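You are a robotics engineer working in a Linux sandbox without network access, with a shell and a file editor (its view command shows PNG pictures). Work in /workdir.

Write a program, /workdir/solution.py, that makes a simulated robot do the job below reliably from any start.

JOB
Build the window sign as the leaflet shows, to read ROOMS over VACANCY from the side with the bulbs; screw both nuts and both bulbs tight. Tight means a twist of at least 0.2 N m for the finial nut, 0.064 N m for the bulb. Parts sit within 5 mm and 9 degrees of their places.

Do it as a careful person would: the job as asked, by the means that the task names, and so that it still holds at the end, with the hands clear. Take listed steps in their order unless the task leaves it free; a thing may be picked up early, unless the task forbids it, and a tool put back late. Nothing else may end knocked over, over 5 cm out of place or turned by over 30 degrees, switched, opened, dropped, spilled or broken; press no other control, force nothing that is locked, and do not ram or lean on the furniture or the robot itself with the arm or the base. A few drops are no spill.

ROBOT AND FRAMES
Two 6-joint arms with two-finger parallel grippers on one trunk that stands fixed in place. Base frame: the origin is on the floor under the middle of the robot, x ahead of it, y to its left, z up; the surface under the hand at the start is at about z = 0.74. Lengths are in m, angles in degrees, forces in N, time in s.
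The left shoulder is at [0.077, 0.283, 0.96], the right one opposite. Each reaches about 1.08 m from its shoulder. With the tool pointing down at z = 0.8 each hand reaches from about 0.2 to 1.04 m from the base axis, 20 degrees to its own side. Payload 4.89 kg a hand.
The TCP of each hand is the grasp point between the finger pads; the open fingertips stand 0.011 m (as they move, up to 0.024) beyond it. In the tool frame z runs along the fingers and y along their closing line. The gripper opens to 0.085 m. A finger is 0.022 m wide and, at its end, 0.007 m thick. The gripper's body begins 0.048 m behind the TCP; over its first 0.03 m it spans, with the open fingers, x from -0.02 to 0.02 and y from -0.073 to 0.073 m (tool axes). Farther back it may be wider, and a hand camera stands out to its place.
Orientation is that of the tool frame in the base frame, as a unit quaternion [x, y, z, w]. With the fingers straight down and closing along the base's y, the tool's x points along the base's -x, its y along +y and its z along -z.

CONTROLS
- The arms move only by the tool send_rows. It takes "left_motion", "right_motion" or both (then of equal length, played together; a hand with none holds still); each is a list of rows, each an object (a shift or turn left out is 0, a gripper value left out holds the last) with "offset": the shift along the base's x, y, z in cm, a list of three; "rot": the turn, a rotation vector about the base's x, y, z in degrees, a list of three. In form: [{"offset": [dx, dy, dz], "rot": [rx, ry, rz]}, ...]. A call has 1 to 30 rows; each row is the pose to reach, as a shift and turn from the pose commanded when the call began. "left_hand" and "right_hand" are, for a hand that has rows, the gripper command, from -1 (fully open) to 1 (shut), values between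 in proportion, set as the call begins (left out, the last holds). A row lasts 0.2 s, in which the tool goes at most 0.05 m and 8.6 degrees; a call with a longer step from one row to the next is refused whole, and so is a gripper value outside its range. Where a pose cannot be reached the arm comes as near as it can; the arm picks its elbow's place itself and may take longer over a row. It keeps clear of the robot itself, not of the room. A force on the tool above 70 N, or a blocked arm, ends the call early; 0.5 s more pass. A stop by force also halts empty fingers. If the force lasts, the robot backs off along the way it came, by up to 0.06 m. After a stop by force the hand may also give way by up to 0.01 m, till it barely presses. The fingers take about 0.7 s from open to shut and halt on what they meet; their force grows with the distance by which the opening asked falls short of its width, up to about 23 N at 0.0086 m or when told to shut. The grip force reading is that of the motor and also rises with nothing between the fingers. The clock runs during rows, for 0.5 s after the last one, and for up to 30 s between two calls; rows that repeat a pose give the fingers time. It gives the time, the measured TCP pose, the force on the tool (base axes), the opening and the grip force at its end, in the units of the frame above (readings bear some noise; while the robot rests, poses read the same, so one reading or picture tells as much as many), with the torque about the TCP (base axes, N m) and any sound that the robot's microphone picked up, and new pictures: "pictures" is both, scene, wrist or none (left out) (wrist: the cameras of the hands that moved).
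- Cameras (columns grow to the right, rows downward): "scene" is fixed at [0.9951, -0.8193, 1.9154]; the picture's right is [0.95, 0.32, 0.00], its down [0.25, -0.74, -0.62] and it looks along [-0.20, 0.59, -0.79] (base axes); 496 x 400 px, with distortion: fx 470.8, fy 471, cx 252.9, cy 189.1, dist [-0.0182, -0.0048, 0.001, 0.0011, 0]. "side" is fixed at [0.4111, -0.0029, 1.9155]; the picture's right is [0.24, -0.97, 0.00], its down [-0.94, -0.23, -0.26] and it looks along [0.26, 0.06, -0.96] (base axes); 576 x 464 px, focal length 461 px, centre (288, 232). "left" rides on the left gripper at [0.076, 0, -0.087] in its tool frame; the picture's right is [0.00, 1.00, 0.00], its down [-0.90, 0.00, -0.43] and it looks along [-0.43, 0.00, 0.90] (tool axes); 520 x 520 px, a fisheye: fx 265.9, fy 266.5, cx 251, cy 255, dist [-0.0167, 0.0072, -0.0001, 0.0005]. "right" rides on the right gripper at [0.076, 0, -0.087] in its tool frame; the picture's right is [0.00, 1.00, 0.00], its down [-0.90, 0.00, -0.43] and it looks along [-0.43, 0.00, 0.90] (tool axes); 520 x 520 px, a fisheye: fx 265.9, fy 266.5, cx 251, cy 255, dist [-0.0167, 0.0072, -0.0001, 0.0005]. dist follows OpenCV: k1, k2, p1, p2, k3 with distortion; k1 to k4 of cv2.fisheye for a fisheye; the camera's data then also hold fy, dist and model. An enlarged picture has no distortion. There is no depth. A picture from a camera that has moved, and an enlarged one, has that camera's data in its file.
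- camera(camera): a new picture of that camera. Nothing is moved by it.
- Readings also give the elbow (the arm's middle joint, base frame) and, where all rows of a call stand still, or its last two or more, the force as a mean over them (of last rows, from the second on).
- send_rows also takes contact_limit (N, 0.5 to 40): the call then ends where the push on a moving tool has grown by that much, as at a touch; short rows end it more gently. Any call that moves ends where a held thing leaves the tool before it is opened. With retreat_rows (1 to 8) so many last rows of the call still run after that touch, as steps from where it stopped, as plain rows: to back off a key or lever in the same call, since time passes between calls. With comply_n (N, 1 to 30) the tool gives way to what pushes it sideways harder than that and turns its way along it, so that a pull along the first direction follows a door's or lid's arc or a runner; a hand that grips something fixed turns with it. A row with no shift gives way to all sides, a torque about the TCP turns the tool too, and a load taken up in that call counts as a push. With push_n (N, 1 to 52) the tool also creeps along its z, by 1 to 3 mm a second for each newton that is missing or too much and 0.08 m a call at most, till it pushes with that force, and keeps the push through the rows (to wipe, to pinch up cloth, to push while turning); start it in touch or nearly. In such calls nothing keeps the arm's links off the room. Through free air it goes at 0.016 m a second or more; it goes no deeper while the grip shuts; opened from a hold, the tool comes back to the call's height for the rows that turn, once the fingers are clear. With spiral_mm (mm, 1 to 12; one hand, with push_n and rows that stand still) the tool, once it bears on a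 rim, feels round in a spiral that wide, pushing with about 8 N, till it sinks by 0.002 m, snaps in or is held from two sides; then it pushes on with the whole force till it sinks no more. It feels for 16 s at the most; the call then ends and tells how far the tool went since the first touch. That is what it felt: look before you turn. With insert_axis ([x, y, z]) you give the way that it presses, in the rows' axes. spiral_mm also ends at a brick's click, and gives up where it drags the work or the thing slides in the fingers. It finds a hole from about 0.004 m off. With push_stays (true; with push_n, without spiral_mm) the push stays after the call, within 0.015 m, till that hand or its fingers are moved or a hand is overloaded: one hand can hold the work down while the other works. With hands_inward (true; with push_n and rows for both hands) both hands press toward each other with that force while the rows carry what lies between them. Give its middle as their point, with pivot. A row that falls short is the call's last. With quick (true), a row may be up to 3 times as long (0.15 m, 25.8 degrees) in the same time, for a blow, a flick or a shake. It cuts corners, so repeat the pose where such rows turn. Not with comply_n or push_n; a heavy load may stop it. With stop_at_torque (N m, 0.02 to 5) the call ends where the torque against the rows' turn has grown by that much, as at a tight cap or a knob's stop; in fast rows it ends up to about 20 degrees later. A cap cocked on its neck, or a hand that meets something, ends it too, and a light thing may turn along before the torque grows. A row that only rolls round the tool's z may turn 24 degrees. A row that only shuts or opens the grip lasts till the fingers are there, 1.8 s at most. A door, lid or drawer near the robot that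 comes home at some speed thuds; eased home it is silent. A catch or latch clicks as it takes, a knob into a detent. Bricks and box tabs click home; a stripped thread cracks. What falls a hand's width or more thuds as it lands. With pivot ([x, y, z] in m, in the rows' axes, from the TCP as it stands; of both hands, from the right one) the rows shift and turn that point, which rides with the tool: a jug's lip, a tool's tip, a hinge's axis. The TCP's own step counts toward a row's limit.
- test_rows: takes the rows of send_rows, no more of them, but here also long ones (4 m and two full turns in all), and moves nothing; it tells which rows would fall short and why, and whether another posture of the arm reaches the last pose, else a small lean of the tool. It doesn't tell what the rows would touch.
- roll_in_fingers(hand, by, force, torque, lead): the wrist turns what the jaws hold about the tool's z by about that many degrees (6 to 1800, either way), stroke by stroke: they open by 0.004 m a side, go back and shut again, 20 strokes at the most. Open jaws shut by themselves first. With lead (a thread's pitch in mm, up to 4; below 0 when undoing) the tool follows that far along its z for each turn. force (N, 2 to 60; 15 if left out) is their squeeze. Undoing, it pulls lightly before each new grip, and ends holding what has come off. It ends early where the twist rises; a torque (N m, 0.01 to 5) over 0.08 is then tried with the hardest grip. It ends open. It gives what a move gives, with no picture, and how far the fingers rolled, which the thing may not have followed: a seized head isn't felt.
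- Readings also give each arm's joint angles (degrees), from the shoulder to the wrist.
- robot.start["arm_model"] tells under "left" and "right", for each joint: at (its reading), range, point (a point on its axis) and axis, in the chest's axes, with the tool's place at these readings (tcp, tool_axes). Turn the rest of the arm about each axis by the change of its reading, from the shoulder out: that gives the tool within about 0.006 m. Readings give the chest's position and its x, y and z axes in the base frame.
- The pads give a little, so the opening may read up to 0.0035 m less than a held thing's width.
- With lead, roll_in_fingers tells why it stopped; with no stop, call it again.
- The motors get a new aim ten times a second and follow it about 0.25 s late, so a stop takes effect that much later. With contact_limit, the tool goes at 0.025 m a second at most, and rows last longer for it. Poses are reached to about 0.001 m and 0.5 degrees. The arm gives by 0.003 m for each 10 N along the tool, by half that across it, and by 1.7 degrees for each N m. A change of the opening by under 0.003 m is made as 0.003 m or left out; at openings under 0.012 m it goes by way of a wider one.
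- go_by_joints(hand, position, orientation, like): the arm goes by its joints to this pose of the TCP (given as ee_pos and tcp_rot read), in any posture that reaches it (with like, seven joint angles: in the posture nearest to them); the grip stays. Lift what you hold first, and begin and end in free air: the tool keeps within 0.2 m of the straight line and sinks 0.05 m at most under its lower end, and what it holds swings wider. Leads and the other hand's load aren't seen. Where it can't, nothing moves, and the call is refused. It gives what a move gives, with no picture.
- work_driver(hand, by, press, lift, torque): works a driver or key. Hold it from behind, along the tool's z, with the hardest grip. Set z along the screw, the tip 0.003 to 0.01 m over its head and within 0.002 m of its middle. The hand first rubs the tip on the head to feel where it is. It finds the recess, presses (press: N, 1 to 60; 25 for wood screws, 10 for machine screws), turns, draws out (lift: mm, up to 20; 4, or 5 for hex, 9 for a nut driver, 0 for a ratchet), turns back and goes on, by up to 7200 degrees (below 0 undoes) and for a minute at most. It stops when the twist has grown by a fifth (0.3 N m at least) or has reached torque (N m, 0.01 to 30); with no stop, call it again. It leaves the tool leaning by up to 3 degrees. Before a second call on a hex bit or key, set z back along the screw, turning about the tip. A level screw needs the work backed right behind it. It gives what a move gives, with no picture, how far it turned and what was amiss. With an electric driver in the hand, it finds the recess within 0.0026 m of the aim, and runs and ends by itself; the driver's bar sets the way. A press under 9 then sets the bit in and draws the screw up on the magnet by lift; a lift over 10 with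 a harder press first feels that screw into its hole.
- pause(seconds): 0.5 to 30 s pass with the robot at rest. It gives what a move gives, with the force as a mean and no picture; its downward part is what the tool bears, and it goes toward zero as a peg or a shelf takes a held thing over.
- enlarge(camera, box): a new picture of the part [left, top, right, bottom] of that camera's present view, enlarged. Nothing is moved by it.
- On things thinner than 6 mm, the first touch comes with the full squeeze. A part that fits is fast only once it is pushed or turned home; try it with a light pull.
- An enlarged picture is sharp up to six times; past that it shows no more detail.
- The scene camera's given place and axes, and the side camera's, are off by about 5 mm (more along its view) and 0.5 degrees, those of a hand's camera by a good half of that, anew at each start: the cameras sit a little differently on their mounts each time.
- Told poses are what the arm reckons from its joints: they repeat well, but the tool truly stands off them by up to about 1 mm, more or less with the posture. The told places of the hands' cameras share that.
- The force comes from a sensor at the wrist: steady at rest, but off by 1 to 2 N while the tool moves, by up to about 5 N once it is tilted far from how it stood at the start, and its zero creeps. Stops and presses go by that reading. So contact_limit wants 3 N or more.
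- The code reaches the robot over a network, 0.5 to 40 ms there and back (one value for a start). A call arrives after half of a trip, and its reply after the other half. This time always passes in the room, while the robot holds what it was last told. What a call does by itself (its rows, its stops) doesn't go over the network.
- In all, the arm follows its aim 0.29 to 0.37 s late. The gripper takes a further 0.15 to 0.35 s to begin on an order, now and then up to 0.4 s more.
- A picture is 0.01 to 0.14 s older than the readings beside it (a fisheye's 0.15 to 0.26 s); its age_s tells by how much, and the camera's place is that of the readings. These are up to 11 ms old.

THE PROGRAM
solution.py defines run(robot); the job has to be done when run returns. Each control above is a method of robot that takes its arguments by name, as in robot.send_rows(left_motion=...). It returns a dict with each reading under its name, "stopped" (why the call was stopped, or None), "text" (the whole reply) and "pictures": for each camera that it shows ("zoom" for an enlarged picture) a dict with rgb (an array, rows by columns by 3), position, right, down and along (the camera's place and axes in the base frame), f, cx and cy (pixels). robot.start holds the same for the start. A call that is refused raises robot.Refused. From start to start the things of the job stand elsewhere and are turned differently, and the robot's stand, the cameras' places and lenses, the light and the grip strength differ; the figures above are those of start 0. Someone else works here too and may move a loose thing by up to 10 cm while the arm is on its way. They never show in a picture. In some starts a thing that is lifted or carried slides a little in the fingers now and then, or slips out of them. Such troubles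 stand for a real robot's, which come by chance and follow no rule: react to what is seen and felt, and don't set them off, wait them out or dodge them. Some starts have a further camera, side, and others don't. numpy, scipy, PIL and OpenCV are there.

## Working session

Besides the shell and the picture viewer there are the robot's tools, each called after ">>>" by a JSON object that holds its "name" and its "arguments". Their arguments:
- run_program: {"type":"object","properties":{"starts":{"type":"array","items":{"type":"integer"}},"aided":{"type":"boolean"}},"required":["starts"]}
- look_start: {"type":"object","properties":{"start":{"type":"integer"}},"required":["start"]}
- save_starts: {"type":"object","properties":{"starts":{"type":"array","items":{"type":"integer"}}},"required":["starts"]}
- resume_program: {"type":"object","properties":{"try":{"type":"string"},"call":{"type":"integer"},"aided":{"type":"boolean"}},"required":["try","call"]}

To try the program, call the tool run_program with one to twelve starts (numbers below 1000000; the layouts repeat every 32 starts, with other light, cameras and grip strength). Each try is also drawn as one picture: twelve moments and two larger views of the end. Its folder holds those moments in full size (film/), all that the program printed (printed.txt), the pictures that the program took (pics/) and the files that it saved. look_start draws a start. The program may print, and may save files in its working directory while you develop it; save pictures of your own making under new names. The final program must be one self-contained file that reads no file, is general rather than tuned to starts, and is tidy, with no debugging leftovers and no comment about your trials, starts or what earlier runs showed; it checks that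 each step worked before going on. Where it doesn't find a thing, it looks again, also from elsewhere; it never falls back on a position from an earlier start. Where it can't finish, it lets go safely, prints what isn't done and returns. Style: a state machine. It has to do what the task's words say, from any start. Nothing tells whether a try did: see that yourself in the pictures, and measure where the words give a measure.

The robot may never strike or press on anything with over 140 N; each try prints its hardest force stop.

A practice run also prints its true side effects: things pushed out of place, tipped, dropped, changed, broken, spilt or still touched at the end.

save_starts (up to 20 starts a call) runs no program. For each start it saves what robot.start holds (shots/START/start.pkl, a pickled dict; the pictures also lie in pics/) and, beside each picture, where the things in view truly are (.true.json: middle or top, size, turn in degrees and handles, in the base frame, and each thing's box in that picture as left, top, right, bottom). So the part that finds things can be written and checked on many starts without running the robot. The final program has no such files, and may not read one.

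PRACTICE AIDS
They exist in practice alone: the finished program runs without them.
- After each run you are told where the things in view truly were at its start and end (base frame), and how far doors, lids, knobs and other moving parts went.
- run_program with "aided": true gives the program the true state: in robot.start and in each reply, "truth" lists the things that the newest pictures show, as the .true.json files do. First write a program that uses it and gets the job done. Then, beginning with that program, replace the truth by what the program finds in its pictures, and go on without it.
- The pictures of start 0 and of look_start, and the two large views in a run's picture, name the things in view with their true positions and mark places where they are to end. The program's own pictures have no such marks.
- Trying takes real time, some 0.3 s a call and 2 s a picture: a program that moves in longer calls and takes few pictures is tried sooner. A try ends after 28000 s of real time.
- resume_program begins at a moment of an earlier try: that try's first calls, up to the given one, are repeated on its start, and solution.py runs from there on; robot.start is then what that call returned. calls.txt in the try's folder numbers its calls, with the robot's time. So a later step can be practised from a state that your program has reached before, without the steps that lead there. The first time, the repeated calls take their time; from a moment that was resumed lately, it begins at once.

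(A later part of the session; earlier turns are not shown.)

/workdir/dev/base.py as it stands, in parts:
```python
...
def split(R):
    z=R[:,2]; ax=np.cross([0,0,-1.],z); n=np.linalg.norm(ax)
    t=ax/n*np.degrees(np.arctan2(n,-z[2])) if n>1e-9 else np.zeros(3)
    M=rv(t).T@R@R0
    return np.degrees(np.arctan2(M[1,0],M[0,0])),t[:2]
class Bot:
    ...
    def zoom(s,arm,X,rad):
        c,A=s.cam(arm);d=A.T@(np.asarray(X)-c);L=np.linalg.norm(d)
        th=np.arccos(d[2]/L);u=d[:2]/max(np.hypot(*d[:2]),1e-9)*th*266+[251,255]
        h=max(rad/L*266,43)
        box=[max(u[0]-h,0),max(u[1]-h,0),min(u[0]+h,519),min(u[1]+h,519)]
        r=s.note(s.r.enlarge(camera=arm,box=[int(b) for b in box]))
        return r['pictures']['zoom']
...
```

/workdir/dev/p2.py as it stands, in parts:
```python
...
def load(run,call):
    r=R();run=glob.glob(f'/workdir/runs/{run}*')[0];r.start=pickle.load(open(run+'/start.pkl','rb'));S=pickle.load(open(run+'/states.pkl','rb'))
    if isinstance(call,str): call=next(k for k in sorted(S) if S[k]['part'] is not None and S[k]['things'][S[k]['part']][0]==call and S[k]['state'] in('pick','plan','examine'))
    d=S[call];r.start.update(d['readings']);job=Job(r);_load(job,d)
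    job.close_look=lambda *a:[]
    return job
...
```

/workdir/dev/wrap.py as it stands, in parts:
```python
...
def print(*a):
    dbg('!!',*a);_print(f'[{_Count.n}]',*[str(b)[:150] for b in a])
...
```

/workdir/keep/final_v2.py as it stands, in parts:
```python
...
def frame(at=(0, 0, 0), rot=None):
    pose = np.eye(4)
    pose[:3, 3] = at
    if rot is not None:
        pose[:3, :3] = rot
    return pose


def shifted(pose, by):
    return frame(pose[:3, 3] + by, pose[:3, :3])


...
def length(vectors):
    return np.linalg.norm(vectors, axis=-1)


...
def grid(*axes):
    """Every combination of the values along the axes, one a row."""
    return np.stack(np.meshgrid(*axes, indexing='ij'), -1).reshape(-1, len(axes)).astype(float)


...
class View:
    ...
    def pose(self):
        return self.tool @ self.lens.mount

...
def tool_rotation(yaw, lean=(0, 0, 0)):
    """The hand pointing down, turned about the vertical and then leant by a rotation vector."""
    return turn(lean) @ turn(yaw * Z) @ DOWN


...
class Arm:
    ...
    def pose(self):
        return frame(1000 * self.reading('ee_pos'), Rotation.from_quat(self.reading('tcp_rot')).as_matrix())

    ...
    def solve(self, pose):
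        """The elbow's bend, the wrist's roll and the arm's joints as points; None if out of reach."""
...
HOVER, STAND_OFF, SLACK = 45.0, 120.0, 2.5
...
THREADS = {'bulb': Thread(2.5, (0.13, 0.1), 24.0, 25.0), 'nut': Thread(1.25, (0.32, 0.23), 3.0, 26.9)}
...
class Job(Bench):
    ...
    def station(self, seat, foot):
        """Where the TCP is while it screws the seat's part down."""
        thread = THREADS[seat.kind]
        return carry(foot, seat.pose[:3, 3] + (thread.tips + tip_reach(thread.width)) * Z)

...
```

View /tmp/a.png

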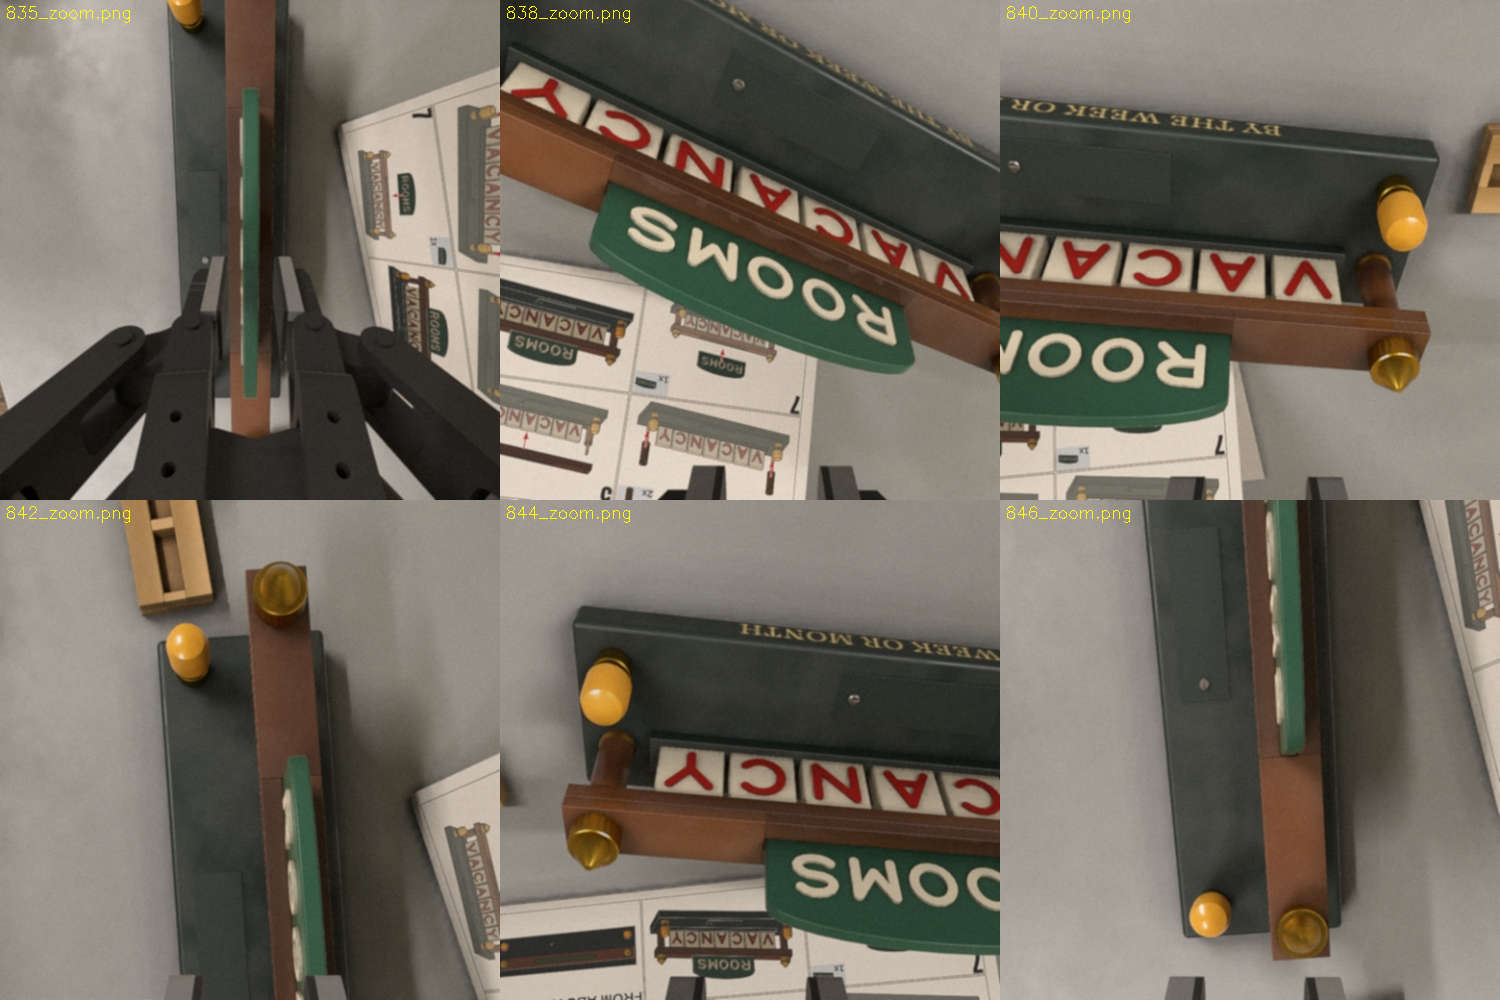

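View /workdir/runs/049_start26/film.png

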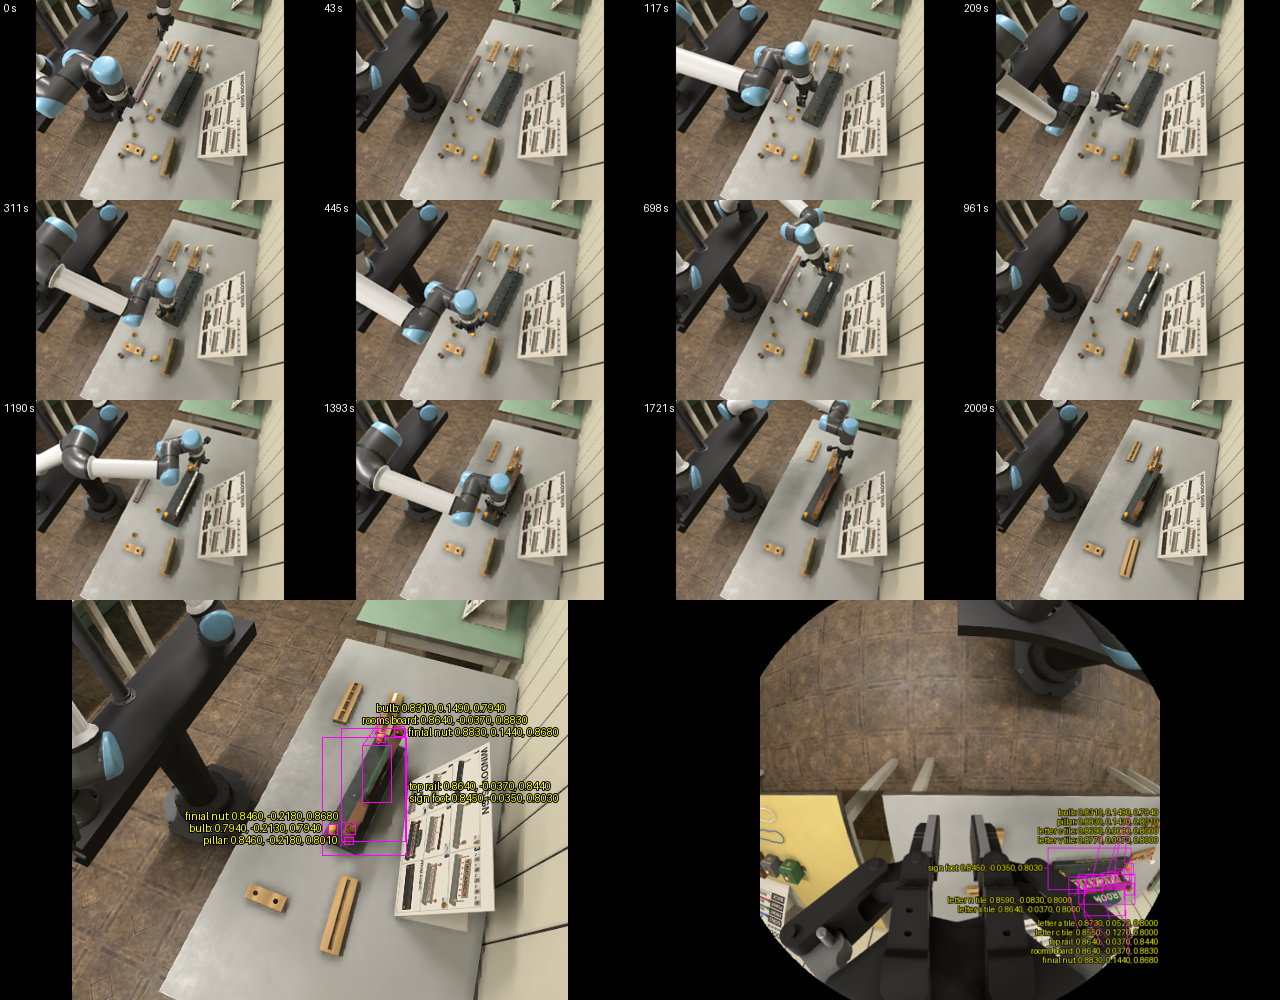

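>>> {"name": "run_program", "arguments": {"starts": [500010,700011,123468,900015]}}

```text
start 500010: the program ran to its end; ended at 2133 s after 877 calls; force stops 0; side effects: none; picture: runs/050_start500010/film.png
truly, at the start (base frame, m): sign foot middle [0.899, -0.121, 0.803], turned -92.0 degrees; letter v tile middle [0.941, 0.216, 0.772], turned -23.0 degrees; letter a tile middle [0.715, -0.103, 0.772], turned -51.0 degrees; letter c tile middle [0.64, 0.119, 0.772], turned 152.0 degrees; letter a tile middle [0.932, 0.16, 0.772], turned 72.0 degrees; letter n tile middle [0.812, 0.329, 0.772], turned 137.0 degrees; letter c tile middle [0.8, 0.122, 0.772], turned -151.0 degrees; letter y tile middle [0.806, 0.255, 0.772], turned -76.0 degrees; top rail middle [0.657, -0.12, 0.75], turned -89.0 degrees; rooms board middle [0.869, -0.473, 0.786], turned -97.0 degrees; pillar middle [0.695, -0.44, 0.773], turned 150.0 degrees; pillar middle [0.717, -0.181, 0.773], turned -64.0 degrees; finial nut middle [0.765, -0.466, 0.754], turned -46.0 degrees; bulb middle [0.712, -0.632, 0.752], turned 15.0 degrees; finial nut middle [1.0, -0.377, 0.754], turned -97.0 degrees; bulb middle [0.776, -0.372, 0.752], turned -31.0 degrees
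truly, at the end (base frame, m): sign foot middle [0.848, -0.114, 0.803], turned -92.0 degrees; letter v tile middle [0.872, 0.02, 0.8], turned -92.0 degrees; letter a tile middle [0.871, -0.025, 0.8], turned -92.0 degrees; letter c tile middle [0.869, -0.069, 0.8], turned -92.0 degrees; letter a tile middle [0.867, -0.114, 0.8], turned -93.0 degrees; letter n tile middle [0.866, -0.159, 0.8], turned -93.0 degrees; letter c tile middle [0.863, -0.204, 0.8], turned -92.0 degrees; letter y tile middle [0.861, -0.25, 0.8], turned -92.0 degrees; top rail middle [0.867, -0.115, 0.844], turned -92.0 degrees; rooms board middle [0.867, -0.115, 0.883], turned -92.0 degrees; pillar middle [0.86, -0.297, 0.801], turned 79.0 degrees; pillar middle [0.876, 0.068, 0.801], turned -34.0 degrees; finial nut middle [0.86, -0.296, 0.868], turned -65.0 degrees; bulb middle [0.808, -0.294, 0.794], turned 110.0 degrees; finial nut middle [0.875, 0.067, 0.868], turned -129.0 degrees; bulb middle [0.824, 0.07, 0.794], turned -72.0 degrees
The sign is built.

start 700011: the program ran to its end; ended at 2189 s after 838 calls; force stops 0; side effects: none; picture: runs/050_start700011/film.png
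truly, at the start (base frame, m): sign foot middle [0.837, 0.026, 0.803], turned -87.0 degrees; letter v tile middle [0.913, 0.294, 0.772], turned -11.0 degrees; letter a tile middle [0.737, 0.063, 0.772], turned 96.0 degrees; letter c tile middle [0.601, 0.407, 0.772], turned -170.0 degrees; letter a tile middle [0.583, 0.349, 0.772], turned 118.0 degrees; letter n tile middle [0.736, 0.241, 0.772], turned 118.0 degrees; letter c tile middle [0.952, -0.084, 0.772], turned -177.0 degrees; letter y tile middle [0.917, 0.407, 0.772], turned -140.0 degrees; top rail middle [0.649, -0.051, 0.75], turned -94.0 degrees; rooms board middle [0.866, -0.323, 0.786], turned -91.0 degrees; pillar middle [0.956, -0.229, 0.773], turned -156.0 degrees; pillar middle [0.572, -0.277, 0.773], turned 13.0 degrees; finial nut middle [0.672, -0.328, 0.754], turned 141.0 degrees; bulb middle [0.79, -0.397, 0.752], turned -28.0 degrees; finial nut middle [0.563, -0.159, 0.754], turned 45.0 degrees; bulb middle [0.683, -0.453, 0.752], turned -130.0 degrees
truly, at the end (base frame, m): sign foot middle [0.836, 0.026, 0.803], turned -87.0 degrees; letter v tile middle [0.849, 0.161, 0.8], turned -87.0 degrees; letter a tile middle [0.855, 0.026, 0.8], turned -87.0 degrees; letter c tile middle [0.853, 0.072, 0.8], turned -88.0 degrees; letter a tile middle [0.85, 0.117, 0.8], turned -87.0 degrees; letter n tile middle [0.857, -0.018, 0.8], turned -87.0 degrees; letter c tile middle [0.859, -0.062, 0.8], turned -87.0 degrees; letter y tile middle [0.861, -0.107, 0.8], turned -88.0 degrees; top rail middle [0.855, 0.026, 0.844], turned -87.0 degrees; rooms board middle [0.855, 0.027, 0.883], turned -87.0 degrees; pillar middle [0.846, 0.208, 0.801], turned -56.0 degrees; pillar middle [0.864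, -0.155, 0.801], turned 77.0 degrees; finial nut middle [0.847, 0.209, 0.868], turned 65.0 degrees; bulb middle [0.795, 0.206, 0.794], turned -68.0 degrees; finial nut middle [0.864, -0.155, 0.868], turned 25.0 degrees; bulb middle [0.812, -0.157, 0.794], turned -145.0 degrees
approach: stopped in row 5 (left hand): the held thing left the tool; the commanded pose is now the measured one
pick: the nut is not where it was
The sign is built.

start 123468: the program ran to its end; ended at 1833 s after 733 calls; force stops 0; side effects: none; picture: runs/050_start123468/film.png
truly, at the start (base frame, m): sign foot middle [0.797, 0.004, 0.803], turned -93.0 degrees; letter v tile middle [1.011, 0.288, 0.772], turned -14.0 degrees; letter a tile middle [0.668, 0.21, 0.772], turned 47.0 degrees; letter c tile middle [0.903, 0.457, 0.772], turned -132.0 degrees; letter a tile middle [0.756, 0.409, 0.772], turned -28.0 degrees; letter n tile middle [0.772, 0.561, 0.772], turned -59.0 degrees; letter c tile middle [0.952, 0.265, 0.772], turned -68.0 degrees; letter y tile middle [0.906, 0.17, 0.772], turned 32.0 degrees; top rail middle [0.585, 0.027, 0.75], turned -90.0 degrees; rooms board middle [0.925, -0.348, 0.786], turned -95.0 degrees; pillar middle [0.85, -0.315, 0.773], turned 146.0 degrees; pillar middle [0.9, -0.201, 0.773], turned 96.0 degrees; finial nut middle [0.694, -0.015, 0.754], turned 86.0 degrees; bulb middle [0.715, -0.284, 0.752], turned -126.0 degrees; finial nut middle [0.796, -0.321, 0.754], turned -106.0 degrees; bulb middle [0.628, -0.018, 0.752], turned -174.0 degrees
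truly, at the end (base frame, m): sign foot middle [0.796, 0.004, 0.803], turned -93.0 degrees; letter v tile middle [0.822, 0.138, 0.8], turned -93.0 degrees; letter a tile middle [0.816, 0.003, 0.8], turned -92.0 degrees; letter c tile middle [0.817, 0.049, 0.8], turned -93.0 degrees; letter a tile middle [0.819, 0.092, 0.8], turned -92.0 degrees; letter n tile middle [0.813, -0.042, 0.8], turned -93.0 degrees; letter c tile middle [0.812, -0.086, 0.8], turned -92.0 degrees; letter y tile middle [0.81, -0.131, 0.8], turned -93.0 degrees; top rail middle [0.816, 0.003, 0.844], turned -92.0 degrees; rooms board middle [0.817, 0.003, 0.883], turned -93.0 degrees; pillar middle [0.808, -0.179, 0.801], turned -159.0 degrees; pillar middle [0.824, 0.185, 0.801], turned 76.0 degrees; finial nut middle [0.808, -0.179, 0.868], turned 38.0 degrees; bulb middle [0.772, 0.187, 0.794], turned -123.0 degrees; finial nut middle [0.824, 0.185, 0.868], turned 142.0 degrees; bulb middle [0.756, -0.177, 0.794], turned 116.0 degrees
The sign is built.

start 900015: the program ran to its end; ended at 1911 s after 763 calls; force stops 0; side effects: none; picture: runs/050_start900015/film.png
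truly, at the start (base frame, m): sign foot middle [0.854, -0.007, 0.803], turned -89.0 degrees; letter v tile middle [0.643, 0.343, 0.772], turned 129.0 degrees; letter a tile middle [0.796, 0.261, 0.772], turned -53.0 degrees; letter c tile middle [0.686, 0.507, 0.772], turned -159.0 degrees; letter a tile middle [0.949, 0.198, 0.772], turned -135.0 degrees; letter n tile middle [0.763, 0.492, 0.772], turned 18.0 degrees; letter c tile middle [0.791, 0.374, 0.772], turned 34.0 degrees; letter y tile middle [0.741, 0.097, 0.772], turned -66.0 degrees; top rail middle [0.667, -0.041, 0.75], turned -86.0 degrees; rooms board middle [0.982, -0.343, 0.786], turned -73.0 degrees; pillar middle [0.667, -0.338, 0.773], turned 122.0 degrees; pillar middle [0.733, -0.182, 0.773], turned 101.0 degrees; finial nut middle [0.832, -0.3, 0.754], turned -169.0 degrees; bulb middle [1.01, -0.203, 0.752], turned 78.0 degrees; finial nut middle [0.691, -0.46, 0.754], turned -14.0 degrees; bulb middle [0.837, -0.429, 0.752], turned -14.0 degrees
truly, at the end (base frame, m): sign foot middle [0.854, -0.007, 0.803], turned -89.0 degrees; letter v tile middle [0.87, 0.129, 0.8], turned -89.0 degrees; letter a tile middle [0.871, 0.083, 0.8], turned -89.0 degrees; letter c tile middle [0.872, 0.038, 0.8], turned -89.0 degrees; letter a tile middle [0.872, -0.006, 0.8], turned -89.0 degrees; letter n tile middle [0.874, -0.052, 0.8], turned -89.0 degrees; letter c tile middle [0.875, -0.097, 0.8], turned -88.0 degrees; letter y tile middle [0.875, -0.141, 0.8], turned -89.0 degrees; top rail middle [0.874, -0.006, 0.844], turned 91.0 degrees; rooms board middle [0.874, -0.006, 0.883], turned -89.0 degrees; pillar middle [0.877, -0.188, 0.801], turned -137.0 degrees; pillar middle [0.87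, 0.175, 0.801], turned 67.0 degrees; finial nut middle [0.87, 0.175, 0.868], turned 91.0 degrees; bulb middle [0.818, 0.174, 0.794], turned -69.0 degrees; finial nut middle [0.877, -0.189, 0.868], turned 20.0 degrees; bulb middle [0.825, -0.19, 0.794], turned -144.0 degrees
The sign is built.
```

```bash
cd /workdir; grep -H '^  shift' runs/0[2-4]*/log.txt | sed 's/runs.//;s/.log.txt//' | awk '{print $1,$3,$4,$5}' | tr '\n' ';' | fold -w 200; echo; cat > dev/t_reach.py <<'E'
from p2 import *
seen={}
for run in sorted(glob.glob('/workdir/runs/0[3-4]*_start*'),reverse=True):
    name=os.path.basename(run);n=int(name.split('start')[1])
    if n%32 in seen or not os.path.exists(run+'/states.pkl'): continue
    try:
        S=pickle.load(open(run+'/states.pkl','rb'));c=next(k for k in sorted(S) if S[k]['state']=='choose')
        if c>130: continue
        job=load(name,c)
    except Exception as e: continue
    def bend(shift):
        foot=shifted(job.foot.pose,shift)
        tools=[frame(job.station(s,foot)+HOVER*Z,tool_rotation(0)) for s in job.seats if s.kind in THREADS]
        return min(max((a.solve(t) or [0])[0] for a in job.arms) for t in tools)
    seen[n%32]=1
    if bend(0*X)<30: print(name,n%32,job.foot.pose[:2,3].round(),[ (d,round(bend(-d*X))) for d in (0,10,20,30,35,40,45,50)], 'best within 45:',round(max(bend(s) for s in grid(np.arange(-45,1,5),np.arange(-40,41,10),[0]) if length(s)<=45)))
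print(sorted(seen))
E
cd dev && python t_reach.py
```

```text
025_start42: [-55 10 0];028_start74: [-55 10 0];030_start106: [-55 10 0];036_start170: [-60 0 0];038_start202: [-55 10 0];042_start23: [-20 10 0];
[]
```

```bash
cd /workdir && ls runs | awk -F_ '{print $1}' | uniq -c | tail -14 | tr '\n' ' '; sed -i 's/except Exception as e: continue/except Exception as e:\n        err=repr(e);continue/; s/^print(sorted(seen))/print(sorted(seen),globals().get("err"))/; s/if c>130: continue/pass/' dev/t_reach.py && cd dev && python t_reach.py; python - <<'E'
import pickle,glob
S=pickle.load(open(glob.glob('/workdir/runs/042_start23')[0]+'/states.pkl','rb'));print([(k,S[k]['state']) for k in sorted(S)][:8])
E
```

```text
      8 037       8 038       1 039      10 040       1 041      10 042       1 043       1 044       8 045       1 046       8 047       8 048       6 049       4 050 [3, 12] StopIteration()
[(0, 'take_stock'), (53, 'draw_foot'), (56, 'pick'), (64, 'slide'), (71, 'examine'), (75, 'pick'), (83, 'approach'), (88, 'insert')]
```

```bash
cd /workdir && sed -i "s/S\[k\]\['state'\]=='choose'/S[k]['state']!='take_stock'/" dev/t_reach.py && cd dev && python t_reach.py
```

```text
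045_start49 17 [867.  59.] [(0, 26), (10, 31), (20, 36), (30, 40), (35, 42), (40, 43), (45, 45), (50, 47)] best within 45: 46
042_start23 23 [887. -61.] [(0, 0), (10, 0), (20, 20), (30, 27), (35, 29), (40, 32), (45, 34), (50, 36)] best within 45: 35
042_start20 20 [870. -93.] [(0, 18), (10, 25), (20, 30), (30, 35), (35, 37), (40, 39), (45, 41), (50, 43)] best within 45: 42
038_start202 10 [ 899. -121.] [(0, 0), (10, 0), (20, 0), (30, 0), (35, 0), (40, 0), (45, 0), (50, 16)] best within 45: 14
[0, 1, 2, 3, 4, 5, 6, 7, 8, 9, 10, 11, 12, 13, 14, 15, 16, 17, 18, 19, 20, 21, 22, 23, 24, 25] None
```

```bash
cd /workdir && python - <<'E'
import cv2,glob,numpy as np,os
ims=[]
for run in sorted(glob.glob('runs/049_*'))+sorted(glob.glob('runs/050_*')):
    fs=sorted(glob.glob(run+'/pics/*zoom.png'),key=lambda f:int(os.path.basename(f).split('_')[0]))[-4:]
    for f in (fs[2],fs[0]):
        i=cv2.resize(cv2.imread(f),(330,330),interpolation=cv2.INTER_AREA)[::-1,::-1].copy();cv2.putText(i,run.split('start')[1],(5,18),0,.6,(0,255,255),2);ims.append(i)
ims=[ims[k^1] for k in range(len(ims))]
cv2.imwrite('/tmp/a.png',np.vstack([np.hstack(ims[k:k+4]) for k in range(0,20,4)]))
E
md5sum solution.py keep/final_v2.py; cat runs/049_*/printed.txt runs/050_*/printed.txt | sort | uniq -c
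```

```text
5660cd49056e29213b120e31bb4f660e  solution.py
5660cd49056e29213b120e31bb4f660e  keep/final_v2.py
     10 The sign is built.
      1 approach: stopped in row 5 (left hand): the held thing left the tool; the commanded pose is now the measured one
      1 pick: the nut is not where it was
```

View /tmp/a.png

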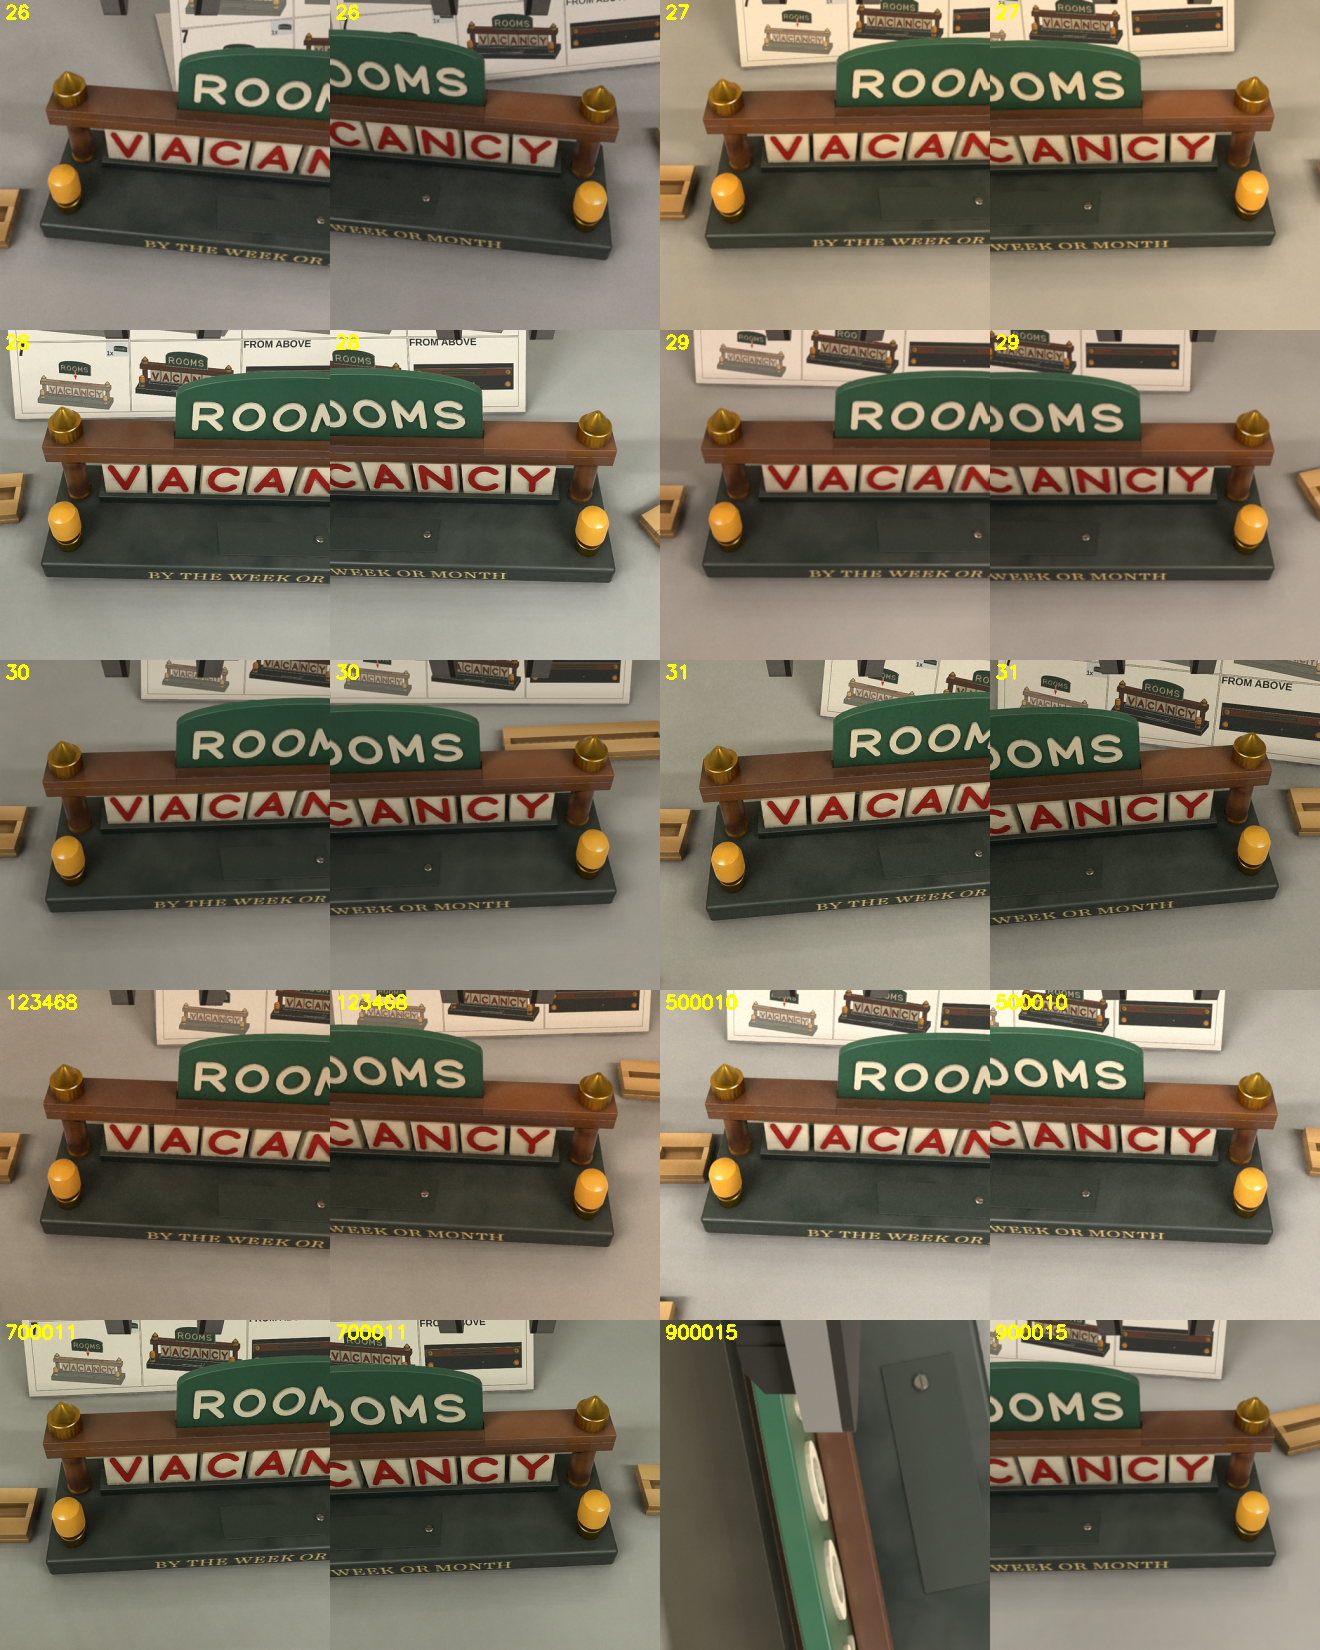

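View /workdir/runs/050_start700011/film.png

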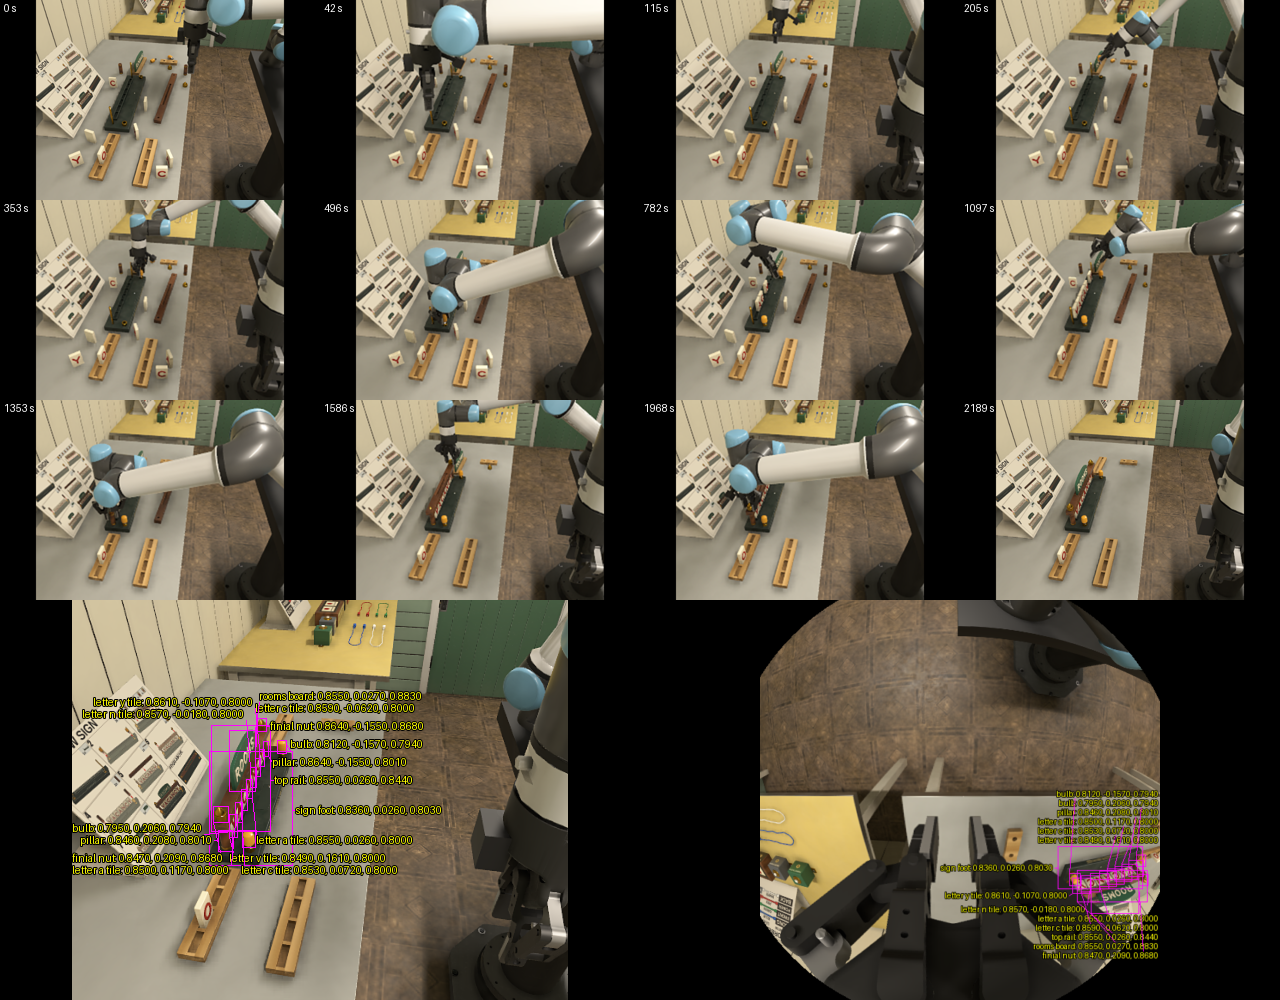

